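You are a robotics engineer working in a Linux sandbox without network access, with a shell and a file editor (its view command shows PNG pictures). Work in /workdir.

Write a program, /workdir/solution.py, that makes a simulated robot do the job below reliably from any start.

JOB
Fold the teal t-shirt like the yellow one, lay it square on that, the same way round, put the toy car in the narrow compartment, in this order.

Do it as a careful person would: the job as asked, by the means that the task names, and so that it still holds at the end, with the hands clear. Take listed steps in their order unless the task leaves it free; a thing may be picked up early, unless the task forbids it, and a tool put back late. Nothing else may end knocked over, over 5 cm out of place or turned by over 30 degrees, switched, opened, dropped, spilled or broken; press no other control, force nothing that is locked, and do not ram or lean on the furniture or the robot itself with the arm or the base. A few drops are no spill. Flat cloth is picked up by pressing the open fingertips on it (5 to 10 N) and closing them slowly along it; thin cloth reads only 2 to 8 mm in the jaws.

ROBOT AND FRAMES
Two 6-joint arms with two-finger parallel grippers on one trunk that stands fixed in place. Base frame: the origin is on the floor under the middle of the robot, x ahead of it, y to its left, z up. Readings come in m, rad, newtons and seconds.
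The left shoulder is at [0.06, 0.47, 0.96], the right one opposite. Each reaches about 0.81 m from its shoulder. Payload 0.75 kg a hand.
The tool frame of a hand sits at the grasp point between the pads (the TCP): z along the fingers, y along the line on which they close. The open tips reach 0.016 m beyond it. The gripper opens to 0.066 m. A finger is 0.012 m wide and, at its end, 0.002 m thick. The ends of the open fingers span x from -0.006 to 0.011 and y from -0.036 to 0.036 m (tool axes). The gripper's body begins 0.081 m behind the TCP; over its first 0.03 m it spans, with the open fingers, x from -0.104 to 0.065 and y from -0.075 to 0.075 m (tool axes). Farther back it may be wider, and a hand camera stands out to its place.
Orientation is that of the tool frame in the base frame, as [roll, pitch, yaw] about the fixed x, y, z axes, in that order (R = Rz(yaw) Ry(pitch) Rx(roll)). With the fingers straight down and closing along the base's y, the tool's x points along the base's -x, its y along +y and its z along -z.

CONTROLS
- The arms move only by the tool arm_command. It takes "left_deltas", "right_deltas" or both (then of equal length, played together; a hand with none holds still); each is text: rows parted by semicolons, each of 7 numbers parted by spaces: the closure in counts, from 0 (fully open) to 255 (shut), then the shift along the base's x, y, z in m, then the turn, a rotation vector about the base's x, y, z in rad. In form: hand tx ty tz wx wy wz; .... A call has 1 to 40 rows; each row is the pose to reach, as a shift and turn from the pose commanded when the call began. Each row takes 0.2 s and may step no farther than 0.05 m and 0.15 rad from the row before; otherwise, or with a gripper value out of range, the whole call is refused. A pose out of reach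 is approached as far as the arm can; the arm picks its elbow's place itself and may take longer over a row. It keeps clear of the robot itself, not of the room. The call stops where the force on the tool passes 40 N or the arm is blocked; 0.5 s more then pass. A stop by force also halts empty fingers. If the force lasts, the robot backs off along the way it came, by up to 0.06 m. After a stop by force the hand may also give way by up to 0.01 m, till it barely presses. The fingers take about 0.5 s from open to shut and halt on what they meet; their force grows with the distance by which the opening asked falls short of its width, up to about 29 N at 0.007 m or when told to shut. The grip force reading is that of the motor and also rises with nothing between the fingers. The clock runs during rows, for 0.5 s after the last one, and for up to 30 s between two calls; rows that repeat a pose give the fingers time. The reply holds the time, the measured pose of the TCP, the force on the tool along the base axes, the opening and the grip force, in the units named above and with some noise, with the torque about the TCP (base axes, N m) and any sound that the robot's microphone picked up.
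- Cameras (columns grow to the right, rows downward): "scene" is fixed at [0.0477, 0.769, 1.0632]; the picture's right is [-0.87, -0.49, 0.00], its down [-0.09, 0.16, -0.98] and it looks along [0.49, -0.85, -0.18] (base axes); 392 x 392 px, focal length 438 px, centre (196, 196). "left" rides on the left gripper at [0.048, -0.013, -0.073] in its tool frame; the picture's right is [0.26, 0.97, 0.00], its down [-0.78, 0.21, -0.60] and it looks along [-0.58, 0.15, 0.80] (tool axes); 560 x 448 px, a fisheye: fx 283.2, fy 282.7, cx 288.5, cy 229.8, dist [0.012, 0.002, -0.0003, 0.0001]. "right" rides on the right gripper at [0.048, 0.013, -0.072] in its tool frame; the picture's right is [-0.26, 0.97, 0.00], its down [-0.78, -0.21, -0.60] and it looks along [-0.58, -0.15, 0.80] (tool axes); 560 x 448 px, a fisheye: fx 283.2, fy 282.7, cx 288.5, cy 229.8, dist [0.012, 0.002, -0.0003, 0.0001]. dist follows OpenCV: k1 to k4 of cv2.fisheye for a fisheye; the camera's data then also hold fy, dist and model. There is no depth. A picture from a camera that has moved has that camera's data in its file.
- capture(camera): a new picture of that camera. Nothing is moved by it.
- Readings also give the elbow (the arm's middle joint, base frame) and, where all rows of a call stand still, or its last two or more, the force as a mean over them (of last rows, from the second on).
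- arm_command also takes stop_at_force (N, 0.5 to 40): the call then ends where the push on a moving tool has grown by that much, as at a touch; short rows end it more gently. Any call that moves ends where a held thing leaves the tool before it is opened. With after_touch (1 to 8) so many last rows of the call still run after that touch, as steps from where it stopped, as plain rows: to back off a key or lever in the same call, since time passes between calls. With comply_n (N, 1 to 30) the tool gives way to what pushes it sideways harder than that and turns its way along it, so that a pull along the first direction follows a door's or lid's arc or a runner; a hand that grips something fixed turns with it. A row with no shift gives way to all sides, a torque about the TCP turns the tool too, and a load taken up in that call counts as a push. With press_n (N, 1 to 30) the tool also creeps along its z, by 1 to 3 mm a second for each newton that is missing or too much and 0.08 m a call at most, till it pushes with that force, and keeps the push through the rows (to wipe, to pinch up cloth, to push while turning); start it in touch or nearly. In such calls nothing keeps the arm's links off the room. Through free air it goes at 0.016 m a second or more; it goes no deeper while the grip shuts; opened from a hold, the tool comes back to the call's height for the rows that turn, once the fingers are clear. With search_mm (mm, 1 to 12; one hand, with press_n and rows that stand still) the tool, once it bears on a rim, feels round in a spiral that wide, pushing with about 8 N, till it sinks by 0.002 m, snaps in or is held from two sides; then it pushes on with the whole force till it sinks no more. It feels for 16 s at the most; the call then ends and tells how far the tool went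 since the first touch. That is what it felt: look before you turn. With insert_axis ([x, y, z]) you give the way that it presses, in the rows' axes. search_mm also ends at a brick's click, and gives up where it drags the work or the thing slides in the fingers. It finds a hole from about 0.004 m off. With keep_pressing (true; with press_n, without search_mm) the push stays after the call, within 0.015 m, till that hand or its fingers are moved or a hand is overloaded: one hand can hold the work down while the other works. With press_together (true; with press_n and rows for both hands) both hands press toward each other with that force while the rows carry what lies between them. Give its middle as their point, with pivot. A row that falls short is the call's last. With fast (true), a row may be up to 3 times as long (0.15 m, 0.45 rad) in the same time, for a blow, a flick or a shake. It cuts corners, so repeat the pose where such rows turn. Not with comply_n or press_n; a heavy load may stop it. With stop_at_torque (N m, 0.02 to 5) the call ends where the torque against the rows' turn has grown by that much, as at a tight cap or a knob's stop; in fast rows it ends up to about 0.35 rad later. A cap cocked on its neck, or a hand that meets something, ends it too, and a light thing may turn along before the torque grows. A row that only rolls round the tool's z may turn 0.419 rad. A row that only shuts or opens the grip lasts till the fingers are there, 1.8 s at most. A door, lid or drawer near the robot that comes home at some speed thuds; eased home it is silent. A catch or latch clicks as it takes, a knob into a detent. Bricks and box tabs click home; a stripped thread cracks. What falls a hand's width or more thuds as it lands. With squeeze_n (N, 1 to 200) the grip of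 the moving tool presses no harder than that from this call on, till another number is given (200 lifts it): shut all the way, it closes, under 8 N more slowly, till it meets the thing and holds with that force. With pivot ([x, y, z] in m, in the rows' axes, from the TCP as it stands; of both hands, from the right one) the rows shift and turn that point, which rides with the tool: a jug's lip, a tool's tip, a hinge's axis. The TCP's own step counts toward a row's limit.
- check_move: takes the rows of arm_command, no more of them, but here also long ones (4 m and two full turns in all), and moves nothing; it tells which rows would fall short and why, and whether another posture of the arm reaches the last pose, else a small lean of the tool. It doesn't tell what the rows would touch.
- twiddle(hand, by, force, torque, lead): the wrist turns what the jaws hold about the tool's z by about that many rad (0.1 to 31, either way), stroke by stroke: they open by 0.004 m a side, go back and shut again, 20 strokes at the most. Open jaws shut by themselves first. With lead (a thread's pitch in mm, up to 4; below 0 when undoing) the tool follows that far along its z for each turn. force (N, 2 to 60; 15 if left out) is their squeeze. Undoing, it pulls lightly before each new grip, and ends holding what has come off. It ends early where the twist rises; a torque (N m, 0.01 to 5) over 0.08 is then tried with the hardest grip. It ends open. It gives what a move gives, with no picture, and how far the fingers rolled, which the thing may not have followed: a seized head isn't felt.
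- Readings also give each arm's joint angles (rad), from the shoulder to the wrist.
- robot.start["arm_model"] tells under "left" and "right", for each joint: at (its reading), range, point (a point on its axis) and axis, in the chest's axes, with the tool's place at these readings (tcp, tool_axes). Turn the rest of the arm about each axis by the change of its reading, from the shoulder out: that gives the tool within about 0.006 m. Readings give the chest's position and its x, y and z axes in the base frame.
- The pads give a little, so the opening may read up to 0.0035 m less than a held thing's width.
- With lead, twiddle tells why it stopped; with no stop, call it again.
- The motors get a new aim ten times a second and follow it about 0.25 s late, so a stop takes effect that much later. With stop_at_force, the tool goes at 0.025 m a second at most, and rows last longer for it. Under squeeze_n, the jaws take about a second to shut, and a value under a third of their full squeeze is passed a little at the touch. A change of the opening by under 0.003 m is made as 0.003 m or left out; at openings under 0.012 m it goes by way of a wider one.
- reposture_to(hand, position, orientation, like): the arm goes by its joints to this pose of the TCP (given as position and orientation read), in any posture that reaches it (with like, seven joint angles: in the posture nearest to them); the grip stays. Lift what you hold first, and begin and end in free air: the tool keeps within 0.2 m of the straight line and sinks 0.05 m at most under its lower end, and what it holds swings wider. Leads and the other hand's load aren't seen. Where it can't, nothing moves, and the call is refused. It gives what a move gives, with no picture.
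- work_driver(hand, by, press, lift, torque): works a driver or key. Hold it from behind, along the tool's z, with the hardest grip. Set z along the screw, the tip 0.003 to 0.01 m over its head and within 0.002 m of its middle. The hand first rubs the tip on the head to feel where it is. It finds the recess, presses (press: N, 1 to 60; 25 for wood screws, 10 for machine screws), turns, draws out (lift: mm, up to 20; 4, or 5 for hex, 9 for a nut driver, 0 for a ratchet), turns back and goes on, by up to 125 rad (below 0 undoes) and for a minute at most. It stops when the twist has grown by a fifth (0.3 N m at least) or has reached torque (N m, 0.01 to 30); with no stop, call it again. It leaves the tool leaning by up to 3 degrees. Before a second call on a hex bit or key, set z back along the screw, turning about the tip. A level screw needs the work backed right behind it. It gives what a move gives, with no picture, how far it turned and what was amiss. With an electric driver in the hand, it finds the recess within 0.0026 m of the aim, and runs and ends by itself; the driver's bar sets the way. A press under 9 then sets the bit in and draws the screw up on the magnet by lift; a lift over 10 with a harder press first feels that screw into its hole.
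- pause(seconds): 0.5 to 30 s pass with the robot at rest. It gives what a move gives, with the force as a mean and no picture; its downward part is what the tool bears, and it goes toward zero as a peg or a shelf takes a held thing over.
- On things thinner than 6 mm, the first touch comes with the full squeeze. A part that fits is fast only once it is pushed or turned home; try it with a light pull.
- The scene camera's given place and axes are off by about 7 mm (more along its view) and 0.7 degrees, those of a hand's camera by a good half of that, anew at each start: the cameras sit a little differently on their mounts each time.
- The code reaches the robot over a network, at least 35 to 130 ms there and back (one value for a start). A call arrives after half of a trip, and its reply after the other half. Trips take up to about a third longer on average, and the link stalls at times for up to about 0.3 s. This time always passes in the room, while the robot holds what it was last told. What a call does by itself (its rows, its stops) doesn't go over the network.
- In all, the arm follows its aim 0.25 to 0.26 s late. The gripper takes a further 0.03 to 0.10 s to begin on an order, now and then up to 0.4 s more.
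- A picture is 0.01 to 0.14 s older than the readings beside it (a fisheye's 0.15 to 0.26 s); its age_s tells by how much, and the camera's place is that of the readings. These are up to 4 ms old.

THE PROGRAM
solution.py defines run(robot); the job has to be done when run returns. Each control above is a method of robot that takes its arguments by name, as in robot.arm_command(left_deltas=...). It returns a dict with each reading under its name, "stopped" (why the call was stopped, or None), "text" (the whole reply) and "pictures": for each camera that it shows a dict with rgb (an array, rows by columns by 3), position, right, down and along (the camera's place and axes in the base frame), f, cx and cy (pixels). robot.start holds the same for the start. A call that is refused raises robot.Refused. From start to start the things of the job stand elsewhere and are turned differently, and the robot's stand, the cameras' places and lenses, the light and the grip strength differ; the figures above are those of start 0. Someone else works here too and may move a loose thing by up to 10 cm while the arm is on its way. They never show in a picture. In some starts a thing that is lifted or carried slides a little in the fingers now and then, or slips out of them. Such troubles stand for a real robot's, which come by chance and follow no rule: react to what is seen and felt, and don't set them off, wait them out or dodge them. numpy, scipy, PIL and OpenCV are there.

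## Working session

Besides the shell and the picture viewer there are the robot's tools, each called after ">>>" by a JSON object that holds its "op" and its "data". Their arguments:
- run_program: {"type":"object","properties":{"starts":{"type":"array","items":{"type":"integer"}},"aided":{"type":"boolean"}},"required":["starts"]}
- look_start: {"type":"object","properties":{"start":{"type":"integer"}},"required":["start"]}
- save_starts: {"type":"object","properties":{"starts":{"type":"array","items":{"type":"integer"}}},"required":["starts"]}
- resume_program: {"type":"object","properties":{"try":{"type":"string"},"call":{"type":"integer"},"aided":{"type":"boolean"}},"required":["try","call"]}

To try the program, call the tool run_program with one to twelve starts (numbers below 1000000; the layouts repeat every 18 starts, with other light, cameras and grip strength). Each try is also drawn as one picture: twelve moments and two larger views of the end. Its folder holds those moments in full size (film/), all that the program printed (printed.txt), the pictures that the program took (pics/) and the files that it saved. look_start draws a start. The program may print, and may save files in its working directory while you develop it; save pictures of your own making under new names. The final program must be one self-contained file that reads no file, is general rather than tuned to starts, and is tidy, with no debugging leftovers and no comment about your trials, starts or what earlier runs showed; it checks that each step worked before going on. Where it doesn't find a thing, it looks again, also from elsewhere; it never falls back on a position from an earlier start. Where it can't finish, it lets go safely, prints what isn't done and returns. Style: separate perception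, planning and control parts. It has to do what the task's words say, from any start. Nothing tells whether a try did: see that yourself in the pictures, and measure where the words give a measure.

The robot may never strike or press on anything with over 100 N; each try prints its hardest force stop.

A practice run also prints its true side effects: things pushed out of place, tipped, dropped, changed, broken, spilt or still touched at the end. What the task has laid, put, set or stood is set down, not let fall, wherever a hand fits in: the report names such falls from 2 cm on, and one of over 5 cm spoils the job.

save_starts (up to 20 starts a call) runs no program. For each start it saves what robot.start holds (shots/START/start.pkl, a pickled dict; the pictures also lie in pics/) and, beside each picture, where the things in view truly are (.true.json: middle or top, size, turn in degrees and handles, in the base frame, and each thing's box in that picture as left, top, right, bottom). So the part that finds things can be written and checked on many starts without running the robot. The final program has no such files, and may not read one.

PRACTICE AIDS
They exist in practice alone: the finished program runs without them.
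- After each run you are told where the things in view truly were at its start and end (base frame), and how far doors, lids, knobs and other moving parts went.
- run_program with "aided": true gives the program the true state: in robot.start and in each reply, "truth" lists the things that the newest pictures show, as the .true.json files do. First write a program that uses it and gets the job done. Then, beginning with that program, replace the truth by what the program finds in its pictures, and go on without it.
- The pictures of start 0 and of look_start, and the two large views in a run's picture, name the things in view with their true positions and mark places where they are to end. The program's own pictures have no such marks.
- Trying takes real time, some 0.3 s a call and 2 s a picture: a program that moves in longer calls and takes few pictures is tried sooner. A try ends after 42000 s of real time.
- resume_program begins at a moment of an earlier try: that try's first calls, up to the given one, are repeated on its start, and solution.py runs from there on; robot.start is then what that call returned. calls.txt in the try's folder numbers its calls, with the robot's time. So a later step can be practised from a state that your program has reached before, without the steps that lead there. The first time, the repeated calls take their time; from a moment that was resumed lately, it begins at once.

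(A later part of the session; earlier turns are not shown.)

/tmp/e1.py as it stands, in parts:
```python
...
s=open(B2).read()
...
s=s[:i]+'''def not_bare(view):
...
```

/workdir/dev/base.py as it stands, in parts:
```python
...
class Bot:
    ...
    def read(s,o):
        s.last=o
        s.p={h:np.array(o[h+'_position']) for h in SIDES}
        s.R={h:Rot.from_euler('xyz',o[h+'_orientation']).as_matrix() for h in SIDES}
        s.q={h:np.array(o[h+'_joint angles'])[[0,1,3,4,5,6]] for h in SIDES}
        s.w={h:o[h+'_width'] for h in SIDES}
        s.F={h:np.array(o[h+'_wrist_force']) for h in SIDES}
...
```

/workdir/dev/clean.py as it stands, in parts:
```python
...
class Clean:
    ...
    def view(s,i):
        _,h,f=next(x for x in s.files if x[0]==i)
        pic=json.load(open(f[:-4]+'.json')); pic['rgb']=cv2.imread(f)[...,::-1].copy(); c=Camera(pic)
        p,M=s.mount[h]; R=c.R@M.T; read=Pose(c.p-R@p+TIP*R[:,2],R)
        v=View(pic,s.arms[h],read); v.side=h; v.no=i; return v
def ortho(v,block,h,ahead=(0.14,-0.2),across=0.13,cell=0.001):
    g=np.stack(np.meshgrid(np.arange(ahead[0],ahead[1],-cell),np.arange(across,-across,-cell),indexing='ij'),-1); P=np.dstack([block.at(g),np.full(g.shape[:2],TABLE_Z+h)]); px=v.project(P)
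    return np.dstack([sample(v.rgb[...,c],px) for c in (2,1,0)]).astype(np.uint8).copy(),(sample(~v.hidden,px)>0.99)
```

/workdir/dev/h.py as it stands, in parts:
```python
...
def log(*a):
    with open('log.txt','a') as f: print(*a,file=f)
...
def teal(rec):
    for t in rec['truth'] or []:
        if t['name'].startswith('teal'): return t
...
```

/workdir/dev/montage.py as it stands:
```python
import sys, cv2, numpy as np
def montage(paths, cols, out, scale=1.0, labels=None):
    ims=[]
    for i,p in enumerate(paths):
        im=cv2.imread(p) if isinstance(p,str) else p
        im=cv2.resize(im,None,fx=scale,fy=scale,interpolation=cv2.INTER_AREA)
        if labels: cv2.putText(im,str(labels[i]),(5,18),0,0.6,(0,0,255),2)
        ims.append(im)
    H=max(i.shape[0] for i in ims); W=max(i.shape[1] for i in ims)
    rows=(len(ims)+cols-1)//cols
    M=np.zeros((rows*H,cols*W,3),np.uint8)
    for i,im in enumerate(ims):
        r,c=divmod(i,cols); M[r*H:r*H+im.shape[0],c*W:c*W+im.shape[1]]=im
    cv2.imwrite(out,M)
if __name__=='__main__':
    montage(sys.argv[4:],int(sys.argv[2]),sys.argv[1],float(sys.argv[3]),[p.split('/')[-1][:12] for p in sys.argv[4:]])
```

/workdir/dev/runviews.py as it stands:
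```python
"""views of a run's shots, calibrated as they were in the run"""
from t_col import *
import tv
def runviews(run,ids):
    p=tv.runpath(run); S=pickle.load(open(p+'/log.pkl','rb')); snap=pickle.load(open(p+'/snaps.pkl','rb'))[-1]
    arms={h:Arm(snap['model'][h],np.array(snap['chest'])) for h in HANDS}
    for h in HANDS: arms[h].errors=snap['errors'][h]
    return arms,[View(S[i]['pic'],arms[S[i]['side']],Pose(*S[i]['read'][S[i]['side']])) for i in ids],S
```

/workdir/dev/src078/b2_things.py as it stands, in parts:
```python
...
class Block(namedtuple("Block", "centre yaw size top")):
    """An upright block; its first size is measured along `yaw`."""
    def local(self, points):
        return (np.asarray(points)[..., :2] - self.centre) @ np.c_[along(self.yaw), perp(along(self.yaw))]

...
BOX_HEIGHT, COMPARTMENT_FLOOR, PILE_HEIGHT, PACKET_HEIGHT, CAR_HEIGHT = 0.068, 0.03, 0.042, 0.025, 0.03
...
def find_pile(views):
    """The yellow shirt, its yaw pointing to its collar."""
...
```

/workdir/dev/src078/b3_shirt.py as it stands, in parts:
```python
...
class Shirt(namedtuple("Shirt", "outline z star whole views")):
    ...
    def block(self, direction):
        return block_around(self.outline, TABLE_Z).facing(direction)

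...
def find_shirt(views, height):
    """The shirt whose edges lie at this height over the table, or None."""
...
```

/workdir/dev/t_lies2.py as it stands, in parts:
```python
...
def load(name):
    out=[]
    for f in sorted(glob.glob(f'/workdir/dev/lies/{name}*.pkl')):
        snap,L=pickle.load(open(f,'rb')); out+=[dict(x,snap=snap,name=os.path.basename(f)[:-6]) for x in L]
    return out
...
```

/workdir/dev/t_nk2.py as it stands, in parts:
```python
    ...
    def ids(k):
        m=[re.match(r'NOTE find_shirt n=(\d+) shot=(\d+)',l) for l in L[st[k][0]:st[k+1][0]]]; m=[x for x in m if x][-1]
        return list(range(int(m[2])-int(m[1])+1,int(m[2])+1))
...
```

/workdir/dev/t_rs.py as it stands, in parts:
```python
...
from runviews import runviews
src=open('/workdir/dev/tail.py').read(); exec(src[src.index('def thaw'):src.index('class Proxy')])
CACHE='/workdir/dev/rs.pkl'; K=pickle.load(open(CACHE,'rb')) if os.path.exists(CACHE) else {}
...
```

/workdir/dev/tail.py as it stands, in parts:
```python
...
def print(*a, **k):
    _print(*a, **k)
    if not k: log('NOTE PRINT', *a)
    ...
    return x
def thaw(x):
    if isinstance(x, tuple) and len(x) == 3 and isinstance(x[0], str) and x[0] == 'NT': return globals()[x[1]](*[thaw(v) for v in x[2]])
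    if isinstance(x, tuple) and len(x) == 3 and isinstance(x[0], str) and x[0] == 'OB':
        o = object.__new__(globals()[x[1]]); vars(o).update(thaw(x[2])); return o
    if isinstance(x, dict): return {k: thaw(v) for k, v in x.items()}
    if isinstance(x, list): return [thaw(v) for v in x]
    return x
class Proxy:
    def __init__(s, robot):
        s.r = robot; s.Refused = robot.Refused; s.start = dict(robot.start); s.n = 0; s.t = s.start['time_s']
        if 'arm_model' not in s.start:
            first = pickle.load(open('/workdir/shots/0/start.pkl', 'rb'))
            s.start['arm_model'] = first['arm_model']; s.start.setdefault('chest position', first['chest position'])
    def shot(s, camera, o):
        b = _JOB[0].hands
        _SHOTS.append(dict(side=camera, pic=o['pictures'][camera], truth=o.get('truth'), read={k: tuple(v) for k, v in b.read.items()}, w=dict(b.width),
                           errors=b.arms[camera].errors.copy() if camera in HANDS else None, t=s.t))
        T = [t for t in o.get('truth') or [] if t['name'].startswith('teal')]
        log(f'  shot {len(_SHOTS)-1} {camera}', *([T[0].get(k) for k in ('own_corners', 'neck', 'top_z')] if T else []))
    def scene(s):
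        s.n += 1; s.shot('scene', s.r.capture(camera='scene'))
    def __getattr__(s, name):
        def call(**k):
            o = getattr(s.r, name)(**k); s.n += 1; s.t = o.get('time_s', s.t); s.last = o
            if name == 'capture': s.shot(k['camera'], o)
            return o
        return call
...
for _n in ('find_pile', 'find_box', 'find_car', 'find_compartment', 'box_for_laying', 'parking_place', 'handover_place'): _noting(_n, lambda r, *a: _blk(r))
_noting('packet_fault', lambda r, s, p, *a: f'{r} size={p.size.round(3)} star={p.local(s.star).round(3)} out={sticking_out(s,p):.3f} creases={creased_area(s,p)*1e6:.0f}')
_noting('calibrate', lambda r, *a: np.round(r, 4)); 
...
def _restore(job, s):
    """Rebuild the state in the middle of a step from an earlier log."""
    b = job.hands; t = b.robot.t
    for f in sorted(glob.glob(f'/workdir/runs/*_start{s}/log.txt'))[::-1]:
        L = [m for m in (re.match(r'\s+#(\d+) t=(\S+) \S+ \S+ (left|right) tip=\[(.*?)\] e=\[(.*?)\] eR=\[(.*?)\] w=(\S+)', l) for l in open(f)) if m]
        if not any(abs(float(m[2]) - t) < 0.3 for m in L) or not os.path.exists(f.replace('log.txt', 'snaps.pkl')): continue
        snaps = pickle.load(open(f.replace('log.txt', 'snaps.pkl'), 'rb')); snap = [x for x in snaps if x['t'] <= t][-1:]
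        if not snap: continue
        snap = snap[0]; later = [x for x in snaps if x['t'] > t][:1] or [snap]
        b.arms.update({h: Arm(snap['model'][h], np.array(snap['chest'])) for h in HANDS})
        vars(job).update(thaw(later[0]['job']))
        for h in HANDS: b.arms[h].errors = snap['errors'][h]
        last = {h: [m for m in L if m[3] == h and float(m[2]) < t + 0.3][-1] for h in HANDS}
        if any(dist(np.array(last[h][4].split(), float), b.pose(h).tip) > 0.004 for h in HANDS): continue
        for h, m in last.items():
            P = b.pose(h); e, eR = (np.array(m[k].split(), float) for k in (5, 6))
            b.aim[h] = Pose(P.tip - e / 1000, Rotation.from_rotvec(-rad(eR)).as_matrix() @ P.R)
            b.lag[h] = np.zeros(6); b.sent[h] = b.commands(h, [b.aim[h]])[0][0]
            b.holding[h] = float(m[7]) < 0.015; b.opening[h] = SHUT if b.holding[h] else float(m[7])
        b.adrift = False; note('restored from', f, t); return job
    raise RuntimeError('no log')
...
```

```bash
cd /workdir/dev; cat t_cend.py; cat clean.py; cmp ../solution.py ../runs/078_start212/solution.py && echo same
```

```text
from clean import *
ims=[];lab=[]
for d_ in sorted(glob.glob('/workdir/runs/'+sys.argv[1]+'*')):
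    run=os.path.basename(d_); c=Clean(run); h=PILE_HEIGHT+PACKET_HEIGHT
    right=[x[0] for x in c.files if x[1]=='right' and x[0]>34]
    if 'Not done' in open(d_+'/printed.txt').read(): print(run,'not done'); continue
    V=[c.view(i) for i in right[-3:]]
    S=[c.view(x[0]) for x in c.files[:16]]; pile0=find_pile(S); box0=find_box(S,pile0)
    pile=pile0
    box=find_box(V[:2],pile0); pile=pile0.carried(box0,box)
    sh=find_shirt(V[:2],h); b=sh.block(pile.yaw); loc=pile.local(sh.outline)
    print(run,'near',round(c.table.near,3),'size',b.size.round(3),'turn',round(np.degrees(b.yaw-pile.yaw)),'edges mm (fold,right | collar,left)',((np.abs([loc.min(0),loc.max(0)])-[0.0995,0.09])*1000).round().astype(int).tolist(),'star',pile.local(sh.star).round(3),'out',round(sticking_out(sh,b),3),'crease',round(creased_area(sh,b)*1e6),flush=True)
    im=max((ortho(v,pile,h) for v in V),key=lambda x:x[1][30:260].sum())[0]
    cv2.rectangle(im,(40,40),(220,240),(0,0,255),1); ims.append(im); lab.append(run[9:])
montage(ims,6,'/workdir/dev/t.png',1,lab)
"""offline views of a clean run (needs shots/START/start.pkl)"""
from h import *
import json
class Clean:
    def __init__(s,run):
        s.dir=f'/workdir/runs/{run}'; n=run.split('start')[1]
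        st=pickle.load(open(f'/workdir/shots/{n}/start.pkl','rb')); chest=np.array(st['chest position'])
        s.arms={h:Arm(st['arm_model'][h],chest) for h in HANDS}; s.mount={}
        for h in HANDS:
            R=Rotation.from_euler('xyz',st[h+'_orientation']).as_matrix(); c=Camera(st['pictures'][h])
            s.mount[h]=(R.T@(c.p-st[h+'_position']),R.T@c.R)
        s.files=sorted((int(os.path.basename(f).split('_')[0]),os.path.basename(f)[:-4].split('_')[1],f) for f in glob.glob(s.dir+'/pics/*.png') if not os.path.basename(f).startswith('000'))
        cf=f'/workdir/cal/clean_{run}.pkl'
        if not os.path.exists(cf):
            V=[s.view(x[0]) for x in s.files[:16]]; T=calibrate(V,list(s.arms.values()))
            pickle.dump((tuple(T),{h:s.arms[h].errors for h in HANDS}),open(cf,'wb'))
        T,E=pickle.load(open(cf,'rb')); s.table=Table(*T); s.bench=bench_on(s.table)
        for h in HANDS: s.arms[h].errors=E[h]
    def view(s,i):
        _,h,f=next(x for x in s.files if x[0]==i)
        pic=json.load(open(f[:-4]+'.json')); pic['rgb']=cv2.imread(f)[...,::-1].copy(); c=Camera(pic)
        p,M=s.mount[h]; R=c.R@M.T; read=Pose(c.p-R@p+TIP*R[:,2],R)
        v=View(pic,s.arms[h],read); v.side=h; v.no=i; return v
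def ortho(v,block,h,ahead=(0.14,-0.2),across=0.13,cell=0.001):
    g=np.stack(np.meshgrid(np.arange(ahead[0],ahead[1],-cell),np.arange(across,-across,-cell),indexing='ij'),-1); P=np.dstack([block.at(g),np.full(g.shape[:2],TABLE_Z+h)]); px=v.project(P)
    return np.dstack([sample(v.rgb[...,c],px) for c in (2,1,0)]).astype(np.uint8).copy(),(sample(~v.hidden,px)>0.99)
same
```

```bash
cd /workdir/dev; time python3 t_cend.py 078_
```

```text
078_start212 near 0.231 size [0.176 0.171] turn 2 edges mm (fold,right | collar,left) [[-15, -9], [-7, 4]] star [-0.018  0.   ] out 0.002 crease 0
078_start213 near 0.237 size [0.181 0.175] turn 0 edges mm (fold,right | collar,left) [[-11, -4], [-6, 0]] star [-0.017 -0.01 ] out 0.002 crease 0
078_start214 near 0.234 size [0.188 0.182] turn 0 edges mm (fold,right | collar,left) [[-6, -11], [-5, 13]] star [-0.019  0.   ] out 0.004 crease 0
078_start215 near 0.286 size [0.187 0.175] turn 3 edges mm (fold,right | collar,left) [[-9, -15], [0, 11]] star [-0.017  0.006] out 0.001 crease 0
078_start216 near 0.333 size [0.19  0.191] turn 3 edges mm (fold,right | collar,left) [[-8, 5], [-4, 9]] star [-0.015 -0.005] out 0.002 crease 0
078_start217 near 0.334 size [0.187 0.186] turn 2 edges mm (fold,right | collar,left) [[-8, 3], [-2, 2]] star [-0.008 -0.003] out 0.004 crease 0
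078_start218 near 0.284 size [0.183 0.177] turn 5 edges mm (fold,right | collar,left) [[-9, -16], [-4, 16]] star [-0.018  0.011] out 0.002 crease 0
078_start219 near 0.237 size [0.186 0.184] turn 7 edges mm (fold,right | collar,left) [[-11, 13], [-4, -1]] star [-0.013 -0.012] out 0.004 crease 0
078_start220 near 0.334 size [0.188 0.191] turn 4 edges mm (fold,right | collar,left) [[-10, 3], [0, 11]] star [-0.009 -0.001] out 0.003 crease 0
078_start221 near 0.237 size [0.188 0.172] turn -3 edges mm (fold,right | collar,left) [[-5, -13], [-4, 5]] star [-0.023  0.006] out 0.003 crease 0
078_start222 near 0.233 size [0.199 0.185] turn -3 edges mm (fold,right | collar,left) [[-1, 11], [2, -6]] star [-0.013 -0.013] out 0.002 crease 0
078_start223 near 0.282 size [0.179 0.176] turn 1 edges mm (fold,right | collar,left) [[-16, -4], [-4, 1]] star [-0.007 -0.004] out 0.002 crease 0
real	5m52.343s
user	5m23.379s
sys	0m4.230s
```

View /workdir/dev/t.png

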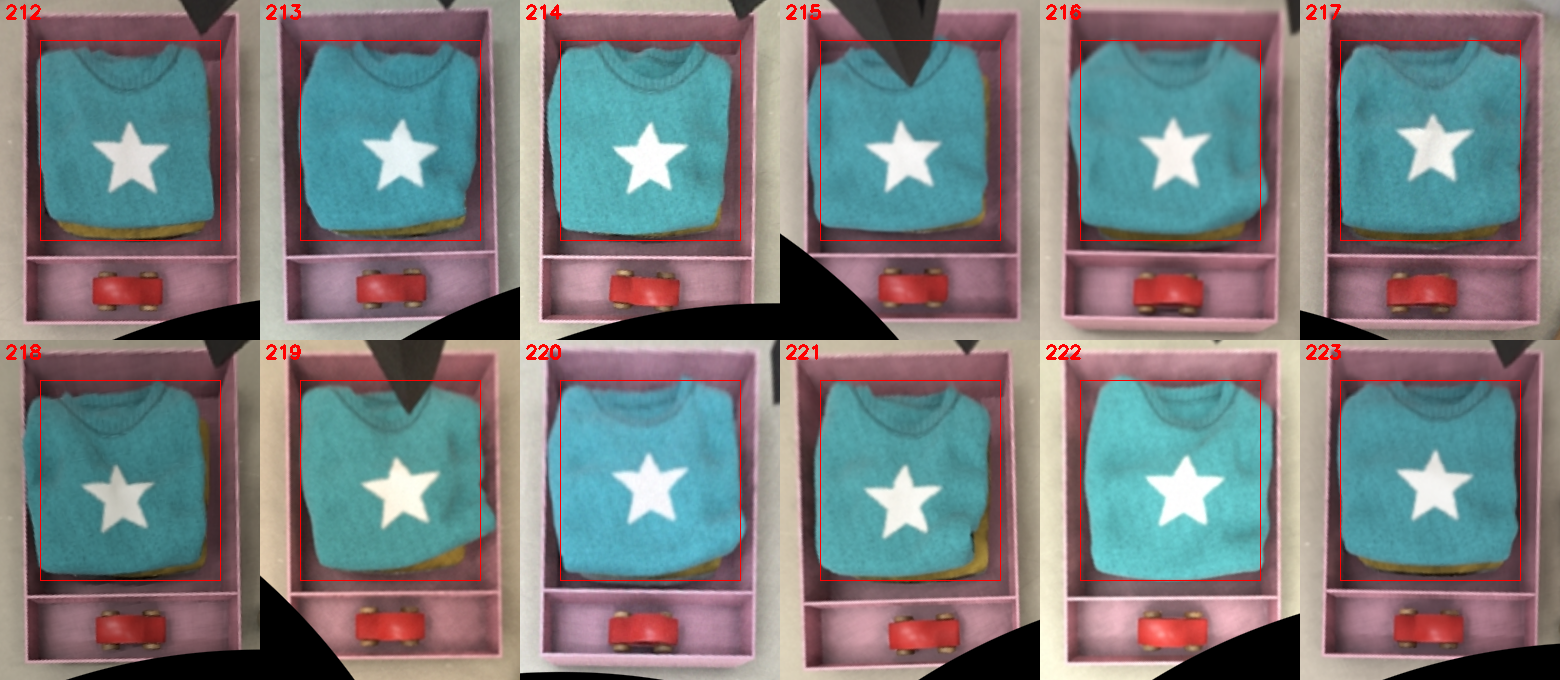

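```bash
cd /workdir/dev; cat > t_cba.py <<'E'
"""clean runs: packet on the table, on the pile before the pats, and after"""
from clean import *
ims=[];lab=[]
for n in sys.argv[2].split(','):
    run=f'{sys.argv[1]}_start{n}'; c=Clean(run); h=PILE_HEIGHT+PACKET_HEIGHT
    F=[x for x in c.files if x[0]>34]
    calls=open(c.dir+'/calls.txt').read().splitlines()
    both=[int(l.split()[0].rstrip(':.')) for l in calls if 'left_deltas' in l and 'right_deltas' in l]
    # the last left pictures that show the packet on the table
    last=None
    for k in range(len(F)-1,0,-1):
        if F[k][1]=='left' and F[k-1][1]=='left':
            V=[c.view(F[k-1][0]),c.view(F[k][0])]; s=find_shirt(V,0.018)
            if s and s.star is not None and s.block(0).centre[1]>0.03: last=k; break
    p0=s.block(0.0); A=max((ortho(v,p0,0.02,(0.13,-0.13)) for v in V),key=lambda x:x[1][30:230].sum())[0]
    R=[c.view(x[0]) for x in F[last+3:last+7]]
    s1=find_shirt(R[:2],h); s2=find_shirt(R[2:],h); p1=s1.block(0.2); p2=s2.block(0.2)
    pile=find_pile([c.view(x[0]) for x in F[last+1:last+3]])
    B=max((ortho(v,pile,h,(0.13,-0.13)) for v in R[:2]),key=lambda x:x[1][30:230].sum())[0]
    C_=max((ortho(v,pile,h,(0.13,-0.13)) for v in R[2:]),key=lambda x:x[1][30:230].sum())[0]
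    print(n,p0.size.round(3),p1.size.round(3),p2.size.round(3),'pile yaw',round(np.degrees(pile.yaw)),flush=True)
    for im in (A,B,C_): cv2.rectangle(im,(40,30),(220,230),(0,0,255),1)
    ims+=[A,B,C_]; lab+=[n,'laid','patted']
montage(ims,6,'/workdir/dev/t.png',1,lab)
E
head -5 ../runs/078_start219/calls.txt | cut -c1-200; python3 t_cba.py 078 212,213,216,218,219,220,221,223
```

```text
1 1.2 s reposture_to
2 2.5 s reposture_to
3 3.6 s arm_command
4 4.7 s pause
5 4.8 s capture
212 [0.188 0.185] [0.178 0.168] [0.17  0.176] pile yaw 20
213 [0.192 0.177] [0.182 0.173] [0.186 0.176] pile yaw 20
216 [0.191 0.196] [0.191 0.19 ] [0.192 0.193] pile yaw 13
218 [0.194 0.185] [0.184 0.182] [0.176 0.181] pile yaw 3
219 [0.191 0.201] [0.184 0.184] [0.186 0.182] pile yaw 18
220 [0.202 0.191] [0.187 0.19 ] [0.176 0.191] pile yaw 14
221 [0.188 0.171] [0.186 0.172] [0.181 0.172] pile yaw 14
223 [0.19 0.18] [0.181 0.178] [0.184 0.177] pile yaw 12
```

View /workdir/dev/t.png

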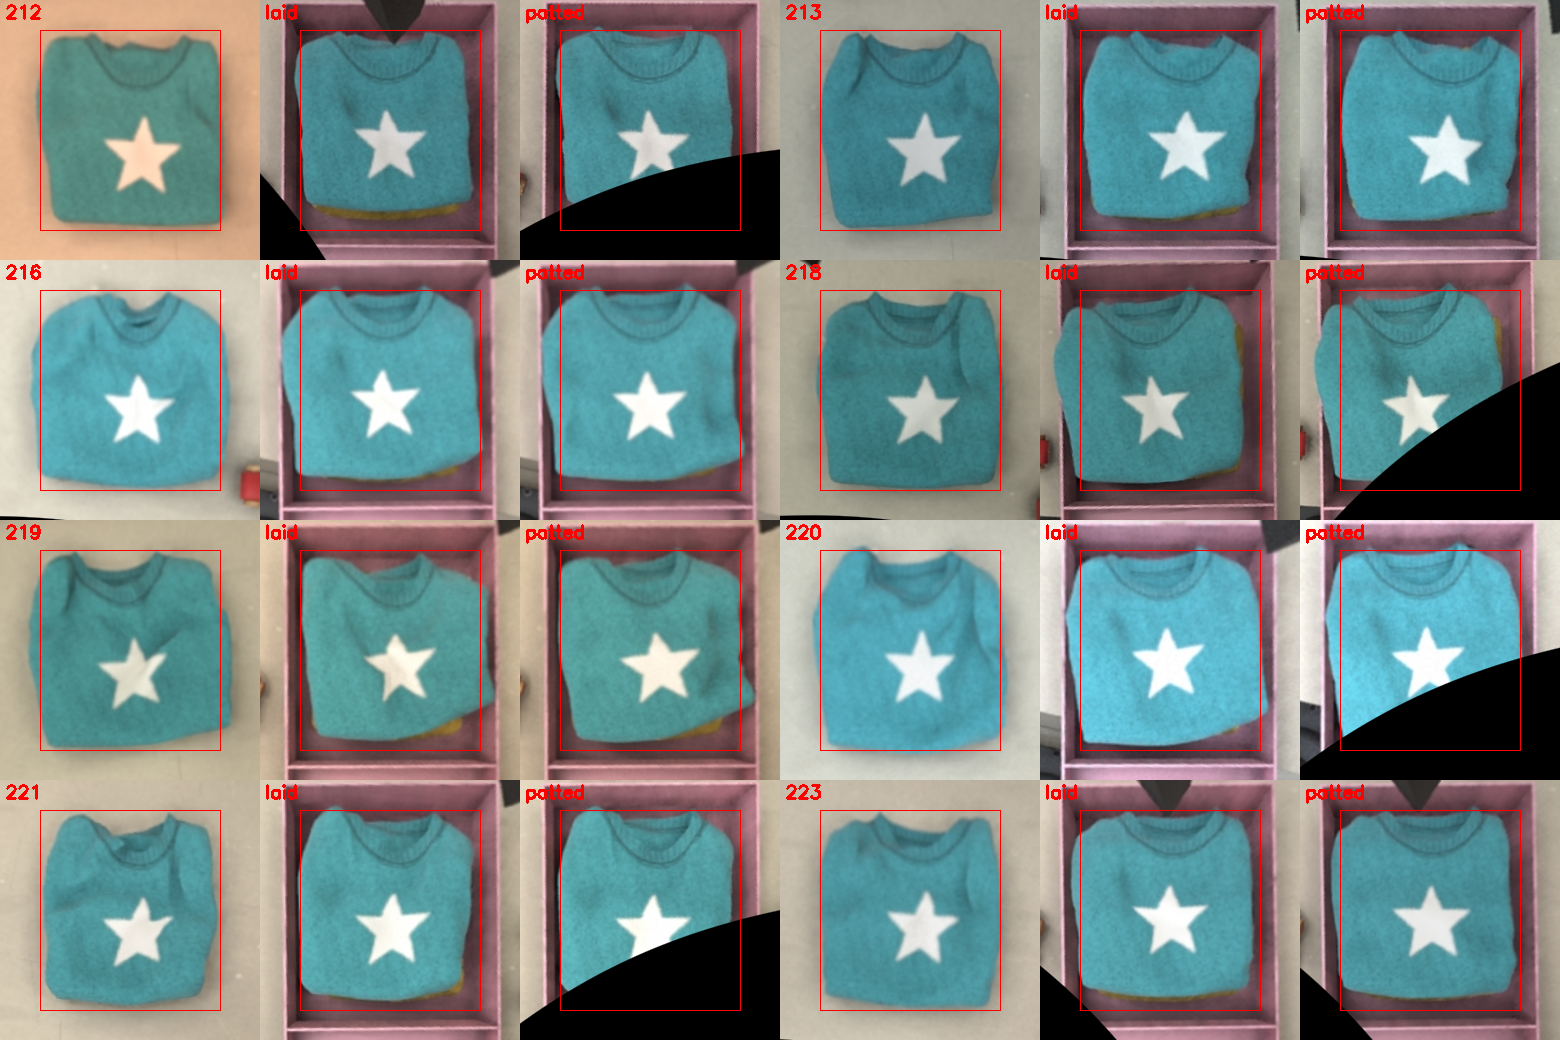

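```bash
cd /workdir; cut -c1-130 runs/073_start209/printed.txt | cat -n; cat dev/t_pics.py; ls runs/073_start209/pics/*.png | wc -l
```

```text
     1	Trouble in fold_across: an arm is held up: stopped in row 5 (right hand): the force on the tool passed its limit at 40 N (the read
     2	The shirt is folded anew: it is not of the yellow one's size
     3	Trouble in spread: the shirt has not come to lie open
     4	Trouble in spread: the shirt has not come to lie open
     5	Trouble in spread: the shirt has not come to lie open
     6	Trouble in spread: the shirt has not come to lie open
     7	Trouble in fold_side: the cloth was not caught
     8	Trouble in spread: the shirt has not come to lie open
     9	Trouble in spread: the shirt has not come to lie open
    10	Trouble in spread: the hands do not hold the ends of one side
    11	Trouble in spread: the shirt has not come to lie open
    12	Trouble in spread: the shirt has not come to lie open
    13	Trouble in spread: the shirt has not come to lie open
    14	Trouble in spread: the shirt has not come to lie open
    15	Trouble in spread: the right hand lost its hold
    16	Trouble in spread: the shirt has not come to lie open
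    17	Trouble in spread: the hands do not hold the ends of one side
    18	Trouble in spread: the shirt has not come to lie open
    19	Trouble in spread: the shirt has not come to lie open
    20	Trouble in spread: the shirt has not come to lie open
    21	Not done: fold the t-shirt, lay it on the yellow one, put the car in the compartment
import sys,glob,os,re
from montage import montage
run,lo,hi=sys.argv[1],int(sys.argv[2]),int(sys.argv[3]); side=sys.argv[4] if len(sys.argv)>4 else ''
fs=sorted(glob.glob(f'/workdir/runs/{run}/pics/*{side}.png'),key=lambda f:int(os.path.basename(f).split('_')[0]))
fs=[f for f in fs if lo<=int(os.path.basename(f).split('_')[0])<=hi]
cols=int(os.environ.get('COLS',5))
print(len(fs))
montage(fs,cols,'t.png',1590/cols/560,[os.path.basename(f)[:-4] for f in fs])
239
```

```bash
cd /workdir/dev; python3 - <<'E'
from clean import *
c=Clean('073_start209'); F=c.files
print(c.bench)
# the last left picture before each pair of right pictures (state before a lifting), and the first left after (after the lay)
ims=[];lab=[]
B=Block(np.array([c.bench.near+0.17,0.15]),0.0,np.array([0.4,0.4]),0.74)
seq=[(x[0],x[1]) for x in F if x[0]>34]
for k in range(1,len(seq)-1):
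    if seq[k][1]=='left' and seq[k+1][1]=='right':
        v=c.view(seq[k][0]); ims.append(ortho(v,B,0.005,(0.26,-0.24),0.33,0.0025)[0]); lab.append(str(seq[k][0]))
print(len(ims))
montage(ims[:30],6,'/workdir/dev/t.png',1,lab[:30])
E
```

```text
Bench(near=np.float64(0.3815466733149233), right=-0.05, left=np.float64(0.4217426556673943))
25
```

View /workdir/dev/t.png

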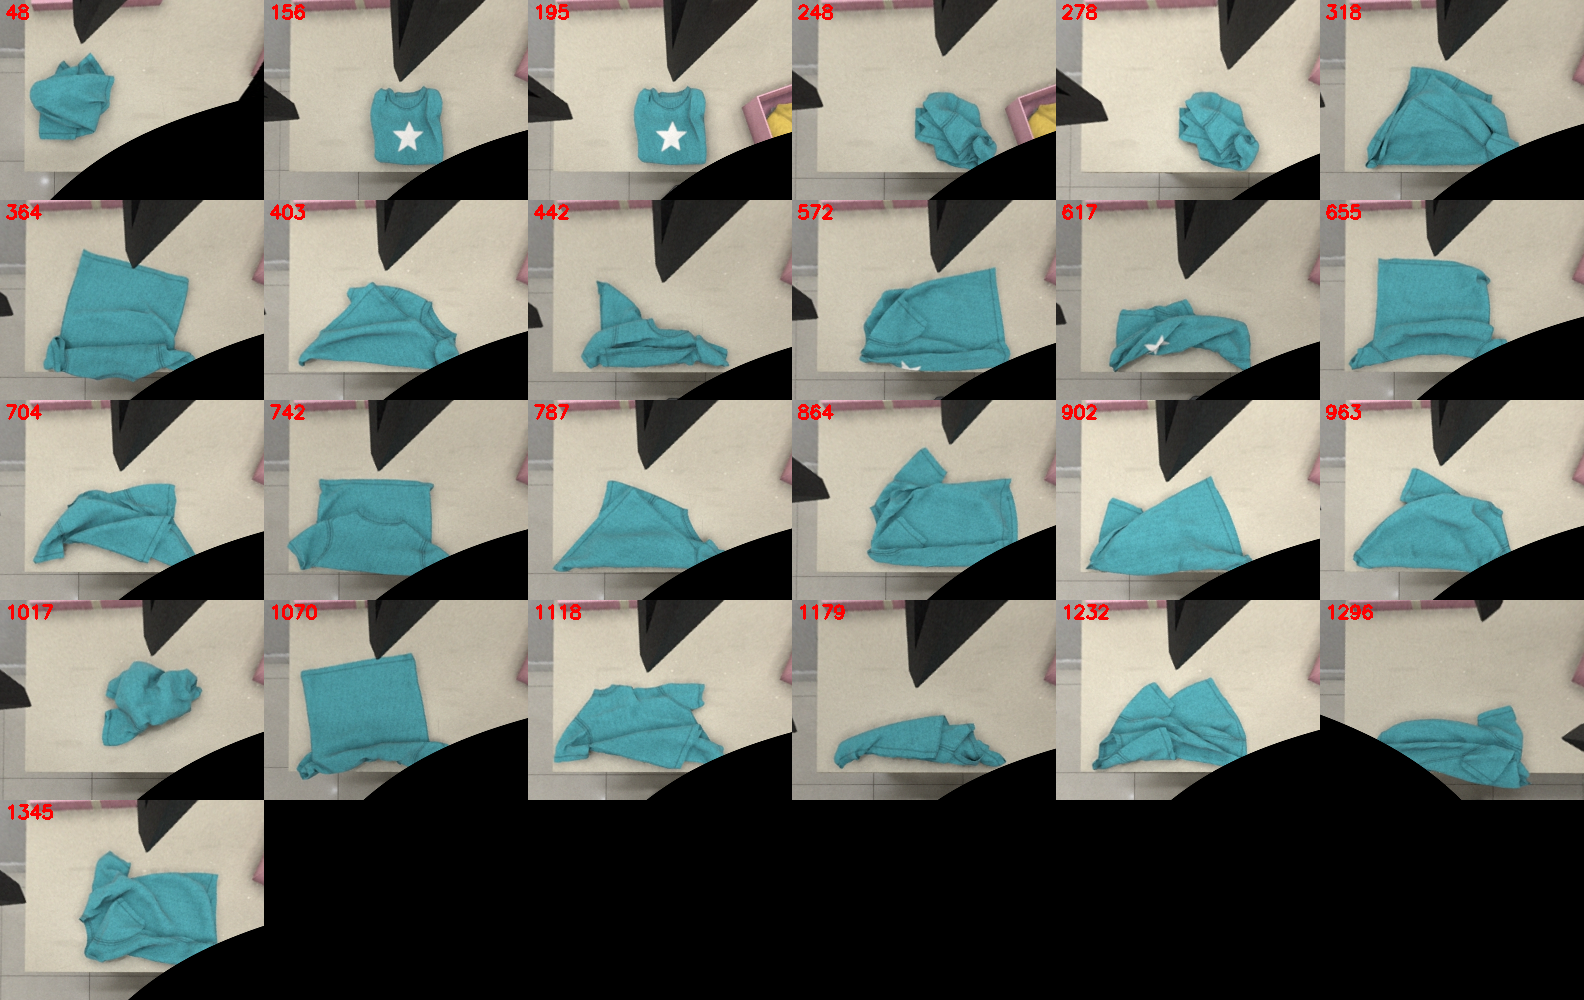

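```bash
cd /workdir/dev; for v in 060 061 062 071 072 073; do echo $v $(sed -n '/^def collar_flip/,/return abreast/p' src$v/c_planning.py | md5sum) $(grep -h "^FLIP_HOLD\|^PACKET_SIZE" src$v/*.py | cut -c1-70); done; echo now $(sed -n '/^def collar_flip/,/return abreast/p' ../src/c_planning.py | md5sum); python3 t_len.py 060_,061_,062_,070_,071_,072_,077_
```

```text
060 5007560748e2d607278846de0b6f4200 - PACKET_SIZE, STAR_TO_COLLAR, CREASE_LENGTH = np.array([0.195, 0.18]), FLIP_HOLD, CARRY_HOLD = 0.068, 0.078 # how far from the collar the
061 5007560748e2d607278846de0b6f4200 - PACKET_SIZE, STAR_TO_COLLAR, CREASE_LENGTH = np.array([0.195, 0.18]), FLIP_HOLD, CARRY_HOLD = 0.068, 0.078 # how far from the collar the
062 5007560748e2d607278846de0b6f4200 - PACKET_SIZE, STAR_TO_COLLAR, CREASE_LENGTH = np.array([0.195, 0.18]), FLIP_HOLD, CARRY_HOLD = 0.068, 0.078 # how far from the collar the
071 5007560748e2d607278846de0b6f4200 - PACKET_SIZE, STAR_TO_COLLAR, CREASE_LENGTH = np.array([0.195, 0.18]), FLIP_HOLD, CARRY_HOLD = 0.068, 0.078 # how far from the collar the
072 5007560748e2d607278846de0b6f4200 - PACKET_SIZE, STAR_TO_COLLAR, CREASE_LENGTH = np.array([0.195, 0.18]), FLIP_HOLD, CARRY_HOLD = 0.068, 0.078 # how far from the collar the
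073 5007560748e2d607278846de0b6f4200 - PACKET_SIZE, STAR_TO_COLLAR, CREASE_LENGTH = np.array([0.195, 0.18]), FLIP_HOLD, CARRY_HOLD = 0.068, 0.078 # how far from the collar the
now 5007560748e2d607278846de0b6f4200 -
0.227 072_start140 (0.382, 0.159) [0.187 0.181 0.068] [0.179 0.175 0.06 ]
0.229 077_start158 (0.389, 0.147) [0.188 0.18  0.067] [0.178 0.175 0.061]
0.231 062_start132 (0.373, 0.169) [0.2   0.187 0.079] [0.199 0.185 0.076]
0.231 072_start138 (0.386, 0.154) [0.193 0.18  0.08 ] [0.188 0.18  0.073]
0.232 061_start120 (0.384, 0.154) [0.194 0.188 0.08 ] [0.196 0.186 0.083]
0.232 060_start104 (0.375, 0.154) [0.186 0.189 0.061] [0.175 0.181 0.056]
0.233 060_start106 (0.375, 0.158) [0.193 0.192 0.082] [0.199 0.182 0.09 ]
0.234 062_start124 (0.38, 0.159) [0.197 0.174 0.078] [0.185 0.176 0.072]
0.234 071_start142 (0.383, 0.154) [0.202 0.175 0.079] [0.192 0.177 0.073]
0.234 061_start122 (0.39, 0.156) [0.188 0.177 0.072] [0.177 0.185 0.064]
0.234 077_start160 (0.382, 0.152) [0.187 0.183 0.078] [0.187 0.178 0.07 ]
0.235 072_start129 (0.373, 0.153) [0.192 0.18  0.087] [0.185 0.179 0.08 ]
0.235 062_start129 (0.376, 0.162) [0.192 0.174 0.084] [0.194 0.173 0.082]
0.235 061_start113 (0.373, 0.158) [0.2   0.196 0.087] [0.195 0.189 0.084]
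0.236 061_start114 (0.38, 0.157) [0.193 0.184 0.088] [0.189 0.185 0.074]
0.236 077_start159 (0.371, 0.148) [0.189 0.166 0.078] [0.186 0.169 0.066]
0.236 061_start111 (0.367, 0.156) [0.189 0.182 0.082] [0.18  0.187 0.077]
0.236 062_start123 (0.378, 0.145) [0.19  0.179 0.082] [0.187 0.176 0.074]
0.237 062_start131 (0.378, 0.15) [0.187 0.176 0.078] [0.187 0.185 0.074]
0.238 071_start141 (0.381, 0.148) [0.185 0.184 0.076] [0.185 0.179 0.07 ]
0.275 071_start135 (0.371, 0.161) [0.2   0.187 0.088] None
0.276 072_start135 (0.375, 0.149) [0.19  0.172 0.076] [0.196 0.163 0.078]
0.280 062_start125 (0.37, 0.162) [0.201 0.198 0.089] [0.198 0.193 0.088]
0.281 062_start133 (0.377, 0.146) [0.184 0.171 0.067] [0.199 0.183 0.082]
0.281 072_start133 (0.383, 0.153) [0.185 0.187 0.07 ] [0.181 0.176 0.066]
0.281 077_start151 (0.379, 0.155) [0.193 0.183 0.08 ] [0.19  0.18  0.074]
0.282 077_start161 (0.373, 0.149) [0.193 0.16  0.088] [0.187 0.162 0.084]
0.282 061_start115 (0.379, 0.15) [0.194 0.159 0.077] [0.183 0.163 0.074]
0.284 062_start128 (0.38, 0.165) [0.2   0.179 0.079] [0.193 0.182 0.076]
0.284 072_start146 (0.372, 0.16) [0.192 0.19  0.081] [0.182 0.19  0.076]
0.284 071_start146 (0.382, 0.162) [0.195 0.192 0.078] [0.18  0.206 0.075]
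0.287 061_start117 (0.377, 0.165) [0.206 0.194 0.087] [0.195 0.193 0.087]
0.287 071_start143 (0.37, 0.16) [0.193 0.192 0.082] [0.187 0.199 0.078]
0.331 071_start139 (0.38, 0.165) [0.204 0.2   0.083] [0.199 0.195 0.078]
0.332 072_start139 (0.39, 0.156) [0.195 0.185 0.076] [0.186 0.176 0.074]
0.332 061_start121 (0.391, 0.162) [0.194 0.188 0.068] [0.183 0.184 0.062]
0.332 077_start157 (0.376, 0.166) [0.198 0.145 0.075] None
0.333 072_start144 (0.379, 0.158) [0.188 0.184 0.07 ] [0.18  0.178 0.067]
0.333 077_start163 (0.378, 0.16) [0.19  0.186 0.069] [0.189 0.183 0.064]
0.333 060_start108 (0.383, 0.159) [0.196 0.188 0.077] None
0.333 062_start126 (0.376, 0.15) [0.194 0.183 0.074] [0.187 0.189 0.078]
0.333 077_start162 (0.379, 0.161) [0.203 0.194 0.082] [0.194 0.191 0.078]
0.333 071_start145 (0.381, 0.162) [0.19  0.187 0.073] [0.183 0.182 0.07 ]
0.333 072_start126 (0.379, 0.165) [0.196 0.194 0.079] [0.191 0.188 0.08 ]
0.333 072_start145 (0.38, 0.154) [0.201 0.189 0.08 ] [0.192 0.187 0.077]
0.334 062_start127 (0.367, 0.151) [0.197 0.191 0.084] [0.188 0.186 0.079]
0.334 071_start144 (0.381, 0.166) [0.199 0.194 0.082] None
0.334 061_start118 (0.374, 0.156) [0.207 0.184 0.078] [0.192 0.189 0.074]
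0.335 062_start130 (0.377, 0.162) [0.19  0.19  0.071] [0.184 0.196 0.065]
0.335 071_start136 (0.377, 0.167) [0.189 0.186 0.072] [0.185 0.183 0.068]
0.335 072_start136 (0.383, 0.166) [0.199 0.188 0.076] [0.201 0.183 0.079]
0.335 077_start154 (0.377, 0.162) [0.201 0.185 0.079] [0.195 0.18  0.076]
0.336 061_start116 (0.37, 0.154) [0.198 0.188 0.082] [0.184 0.184 0.077]
0.336 062_start134 (0.377, 0.166) [0.19  0.2   0.076] [0.185 0.197 0.072]
0.338 061_start112 (0.386, 0.156) [0.199 0.185 0.076] [0.19  0.185 0.08 ]
0.380 061_start119 (0.362, 0.161) [0.189 0.176 0.078] [0.191 0.175 0.08 ]
0.381 071_start137 (0.365, 0.173) [0.194 0.192 0.077] None
0.381 077_start191 (0.362, 0.156) [0.196 0.169 0.079] [0.193 0.175 0.08 ]
0.382 077_start155 (0.376, 0.15) [0.182 0.175 0.066] [0.181 0.19  0.064]
0.382 077_start173 (0.372, 0.16) [0.18  0.175 0.053] [0.177 0.178 0.049]
0.383 072_start137 (0.369, 0.157) [0.184 0.173 0.069] [0.176 0.179 0.065]
0.21 20 [0.1916 0.1813 0.0782] [0.0049 0.0068 0.0067] [0.1871 0.1801 0.0729] [0.0069 0.0052 0.0083]
0.26 12 [0.1938 0.1814 0.0795] [0.006  0.0127 0.0064] [0.1892 0.1825 0.0779] [0.0066 0.0139 0.006 ]
0.31 19 [0.1961 0.1888 0.0761] [0.0055 0.0049 0.0047] [0.1888 0.1861 0.0736] [0.0055 0.0056 0.0056]
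0.36 5 [0.1862 0.1736 0.0689] [0.0057 0.0025 0.0094] [0.1836 0.1794 0.0676] [0.0071 0.0055 0.0112]
```

```bash
cd /workdir/dev; grep -n "PILE_HEIGHT\b.*=\|PACKET_HEIGHT.*=" ../src/b2_things.py; python3 - <<'E'
from h import *
S=pickle.load(open('/workdir/runs/077_start158/log.pkl','rb'))
s=S[-1]
for t in s['truth']:
    if 'shirt' in t['name']: print(t)
E
sed -n 1,140p ../src/b2_things.py
```

```text
156:BOX_HEIGHT, COMPARTMENT_FLOOR, PILE_HEIGHT, PACKET_HEIGHT, CAR_HEIGHT = 0.068, 0.03, 0.042, 0.025, 0.03
{'name': 'teal t-shirt', 'centre': [0.656, -0.296, 0.798], 'corners': [[0.576, -0.377, 0.81], [0.741, -0.375, 0.791], [0.749, -0.218, 0.791], [0.579, -0.217, 0.797]], 'top_z': 0.818, 'own_corners': [[0.733, -0.297, 0.802], [0.73, -0.313, 0.798], [0.692, -0.254, 0.803], [0.645, -0.271, 0.794]], 'lies_open': 0.26, 'neck': [0.741, -0.303, 0.788]}
{'name': 'folded yellow t-shirt', 'centre': [0.657, -0.299, 0.774], 'size': [0.18, 0.199, 0.02], 'yaw': -98.0, 'tilt': 0, 'foot_top_z': [0.764, 0.785]}
{'name': 'folded white t-shirt', 'centre': [0.656, -0.3, 0.754], 'size': [0.18, 0.199, 0.02], 'yaw': -98.0, 'tilt': 0, 'foot_top_z': [0.741, 0.766]}
# =====================================================================================
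# Perception: the things on the table
# =====================================================================================

class Block(namedtuple("Block", "centre yaw size top")):
    """An upright block; its first size is measured along `yaw`."""

    def local(self, points):
        return (np.asarray(points)[..., :2] - self.centre) @ np.c_[along(self.yaw), perp(along(self.yaw))]

    def distance(self, points):
        """How far points lie outside of its outline, seen from above."""
        beyond = np.abs(self.local(points)) - np.asarray(self.size) / 2
        return np.linalg.norm(np.maximum(beyond, 0), axis=-1) + np.minimum(beyond.max(-1), 0)

    def at(self, offsets):
        """The places that lie so far ahead and to the left of its middle."""
        return self.centre + np.asarray(offsets) @ np.array([along(self.yaw), perp(along(self.yaw))])

    def corners(self):
        return self.at(np.array([(1, 1), (1, -1), (-1, -1), (-1, 1)]) * self.size / 2)

    def outline(self):
        return np.linspace(self.corners(), np.roll(self.corners(), 1, 0), 24).reshape(-1, 2)

    def offset(self, other):
        """How far its corners lie from those of another block, at most."""
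        return np.linalg.norm(self.corners() - other.corners(), axis=1).max()

    def carried(self, old, new):
        """Where this block is once the block `old`, which holds it, has become `new`."""
        return self._replace(centre=new.at(old.local(self.centre)), yaw=self.yaw + new.yaw - old.yaw)

    def facing(self, direction):
        """The same block, with the one of its four yaws that is nearest to the direction."""
        quarters = int(np.round(wrap(direction - self.yaw) / (np.pi / 2)))
        size = np.asarray(self.size)[::-1] if quarters % 2 else self.size
        return self._replace(yaw=wrap(self.yaw + quarters * np.pi / 2), size=size)


COLOURS = {     # bounds on log(red / green) and log(blue / green), the table being grey
    "teal": (-3.0, -0.3, -0.08, 0.28),
    "pink": (0.15, 0.62, 0.055, 0.4),
    "red": (0.62, 3.0, -0.06, 0.3),
    "yellow": (-0.1, 0.22, -3.0, -0.33),
}


def coloured(view, name):
    red, blue = np.log(view.colour[..., 0] / view.colour[..., 1]), np.log(view.colour[..., 2] / view.colour[..., 1])
    low_red, high_red, low_blue, high_blue = COLOURS[name]
    return (low_red < red) & (red < high_red) & (low_blue < blue) & (blue < high_blue)


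class Plan:
    """A map of a level plane, seen from above."""

    def __init__(self, z, low=(0.1, -0.75), high=(1.1, 0.7), cell=0.004):
        self.low, self.cell = np.array(low, float), cell
        x, y = np.meshgrid(np.arange(low[0], high[0], cell), np.arange(low[1], high[1], cell))
        self.points = np.dstack([x, y, np.full_like(x, z)])

    def places(self, pixels):
        return self.low + np.asarray(pixels) * self.cell

    def pixels(self, places):
        return (np.asarray(places)[..., :2] - self.low) / self.cell

    def blend(self, views, image_of):
        """The mean of the views' images on this plane, steep and near views counting most."""
        total, weights = 0.0, 0.0
        for view in views:
            pixels = view.project(self.points)
            steepness = (view.p[2] - self.points[..., 2]) / np.linalg.norm(self.points - view.p, axis=2)
            weight = (sample(~view.hidden, pixels) > 0.99) * np.maximum(steepness, 0) ** 4
            total, weights = total + weight * sample(image_of(view), pixels), weights + weight
        return total / np.maximum(weights, 1e-6), weights > 0.01

    def filled(self, outline):
        mask = np.zeros(self.points.shape[:2], np.uint8)
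        return cv2.fillPoly(mask, [np.int32(np.round(self.pixels(outline)))], 1)

    def patches(self, mask, least_area):
        """The outlines of the mask's patches, the largest first."""
        outlines = cv2.findContours(mask.astype(np.uint8), cv2.RETR_EXTERNAL, cv2.CHAIN_APPROX_NONE)[0]
        return [self.places(outline[:, 0]) for outline in sorted(outlines, key=cv2.contourArea, reverse=True)
                if cv2.contourArea(outline) * self.cell ** 2 > least_area]


def block_around(points, top):
    centre, size, angle = cv2.minAreaRect(np.float32(points))
    return Block(np.array(centre), rad(angle), np.array(size), top)


def coloured_patches(views, names, top, least_area):
    """The outlines of the patches that show these colours at a height."""
    plan = Plan(top)
    share, _ = plan.blend(views, lambda view: sum(coloured(view, name) for name in names))
    return plan.patches(cv2.morphologyEx((share > 0.55).astype(np.uint8), cv2.MORPH_CLOSE, disc(3)), least_area)


def coloured_blocks(views, names, top, least_area):
    return [block_around(outline, top) for outline in coloured_patches(views, names, top, least_area)]


def outline_rays(view, names, near, bottom):
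    """The rays along the outline of the coloured thing that the rough block `near` stands for."""
    mask = sum(coloured(view, name) for name in names).astype(np.uint8)
    mask = cv2.morphologyEx(cv2.morphologyEx(mask, cv2.MORPH_CLOSE, disc(2)), cv2.MORPH_OPEN, disc(1))
    outlines = cv2.findContours(mask, cv2.RETR_EXTERNAL, cv2.CHAIN_APPROX_NONE)[0]
    pixels = np.concatenate([outline[:, 0] for outline in outlines if len(outline) > 30] + [np.zeros((0, 2))]) + 0.5
    rays = view.rays(pixels)
    pixels = pixels[(rays[:, 2] < -0.3) & (np.abs(block_misfit(near, bottom, view.p, rays)) < 0.02)]
    if len(pixels) < 20:
        return np.zeros((0, 3))
    hull = cv2.convexHull(np.float32(view.on_plane(pixels, near.top)[:, :2]))
    depth = np.array([cv2.pointPolygonTest(hull, tuple(p), True) for p in view.on_plane(pixels, near.top)[:, :2]])
    visible = cv2.erode((~view.hidden).astype(np.uint8), disc(3), borderValue=0)
    return view.rays(spread(pixels[(depth < 0.003) & (sample(visible, pixels) > 0.5)], 80))


def block_misfit(block, bottom, origin, rays):
    """How far rays pass outside of a block."""
    heights = np.linspace(bottom, block.top, 5)[:, None]
    places = origin + rays * ((heights - origin[2]) / np.minimum(rays[:, 2], -0.01))[..., None]
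    return block.distance(places).min(0) * np.abs(rays[:, 2])


def fit_block(views, names, guess, bottom=TABLE_Z):
    """The block whose outline fits the coloured thing's in all the views."""
    outlines = [(view.p, outline_rays(view, names, guess, bottom)) for view in views]
    if sum(len(rays) for _, rays in outlines) < 30:
        return guess
    x = start = np.r_[guess.centre, guess.yaw, guess.size, guess.top]
    leeway = np.array([0.02, 0.02, 0.3, 0.02, 0.02, 0.002])

    def residuals(x, scale):
        block = Block(x[:2], x[2], x[3:5], x[5])
        misfits = np.concatenate([block_misfit(block, bottom, *outline) for outline in outlines])
        return np.r_[0.3 * softened(misfits / scale), (x - start) / leeway]
```

```bash
cd /workdir/dev; cat > t_sz.py <<'E'
"""measured size on the pile at several plane heights against the true corners"""
from h import *
from runviews import runviews
src=open('/workdir/dev/tail.py').read(); exec(src[src.index('def thaw'):src.index('class Proxy')])
R=[]
for d in sorted(glob.glob('/workdir/runs/'+sys.argv[1]+'*')):
    run=os.path.basename(d); L=open(d+'/log.txt').read().splitlines()
    k=[i for i,l in enumerate(L) if 'STEP check_pile' in l]
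    if not k: continue
    e=next(i for i in range(k[-1],len(L)) if 'packet_fault' in L[i])
    m=[x for x in (re.match(r'NOTE find_shirt n=(\d+) shot=(\d+)',l) for l in L[k[-1]:e]) if x][-1]
    ids=list(range(int(m[2])-int(m[1])+1,int(m[2])+1)); arms,V,S=runviews(run,ids)
    t=teal(S[ids[-1]]); C=np.array(t['corners']+[t['neck']]); out=[]
    for h in (0.067,0.057):
        sh=find_shirt(V,h); b=sh.block(0.2); loc=b.local(C); out+=[*b.size]
        dd=[cv2.pointPolygonTest(np.float32(sh.outline),tuple(map(float,p[:2])),True) for p in C]; out+=[np.mean(dd[:4])]
    R.append(out+[*np.ptp(loc,axis=0),C[:4,2].mean(),t['top_z']]); print(run,np.round(R[-1],3),np.round(np.array(dd)*1000))
print(np.mean(R,0).round(4))
E
python3 t_sz.py 077_
```

```text
077_start151 [ 0.19   0.18  -0.006  0.196  0.184 -0.003  0.186  0.159  0.796  0.817] [  1.  -1.  -6.  -6. -10.]
077_start154 [ 0.195  0.18  -0.004  0.201  0.185 -0.002  0.183  0.168  0.796  0.82 ] [-4. -1.  1. -3. -5.]
077_start155 [ 0.181  0.19  -0.007  0.186  0.195 -0.004  0.172  0.183  0.794  0.82 ] [-1. -1. -9. -5. -6.]
077_start158 [ 0.178  0.175 -0.006  0.183  0.18  -0.004  0.172  0.172  0.798  0.818] [ -6.   7.  -7.  -9. -11.]
077_start159 [ 0.186  0.169 -0.006  0.192  0.173 -0.004  0.179  0.159  0.794  0.823] [-1. -2. -5. -5. -6.]
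077_start160 [ 0.187  0.178 -0.007  0.193  0.182 -0.003  0.183  0.172  0.796  0.817] [  1.  -3. -12.  -0. -11.]
077_start161 [ 0.187  0.162 -0.004  0.192  0.168 -0.001  0.155  0.162  0.798  0.826] [-2.  2. -2. -3. 18.]
077_start162 [ 0.194  0.191 -0.005  0.2    0.196 -0.003  0.185  0.178  0.796  0.817] [ 0. -2. -4. -5. -6.]
077_start163 [ 0.189  0.183 -0.005  0.194  0.188 -0.002  0.173  0.177  0.801  0.82 ] [-2.  1. -7. -1. -8.]
077_start173 [ 0.177  0.178 -0.006  0.182  0.183 -0.003  0.166  0.18   0.797  0.821] [-4. -1. -7.  2.  2.]
077_start191 [ 0.193  0.175 -0.006  0.199  0.18  -0.003  0.191  0.158  0.794  0.824] [-1. -4. -1. -7. -8.]
[ 0.1872  0.1784 -0.0059  0.1925  0.183  -0.0029  0.1767  0.1699  0.7964  0.8203]
```

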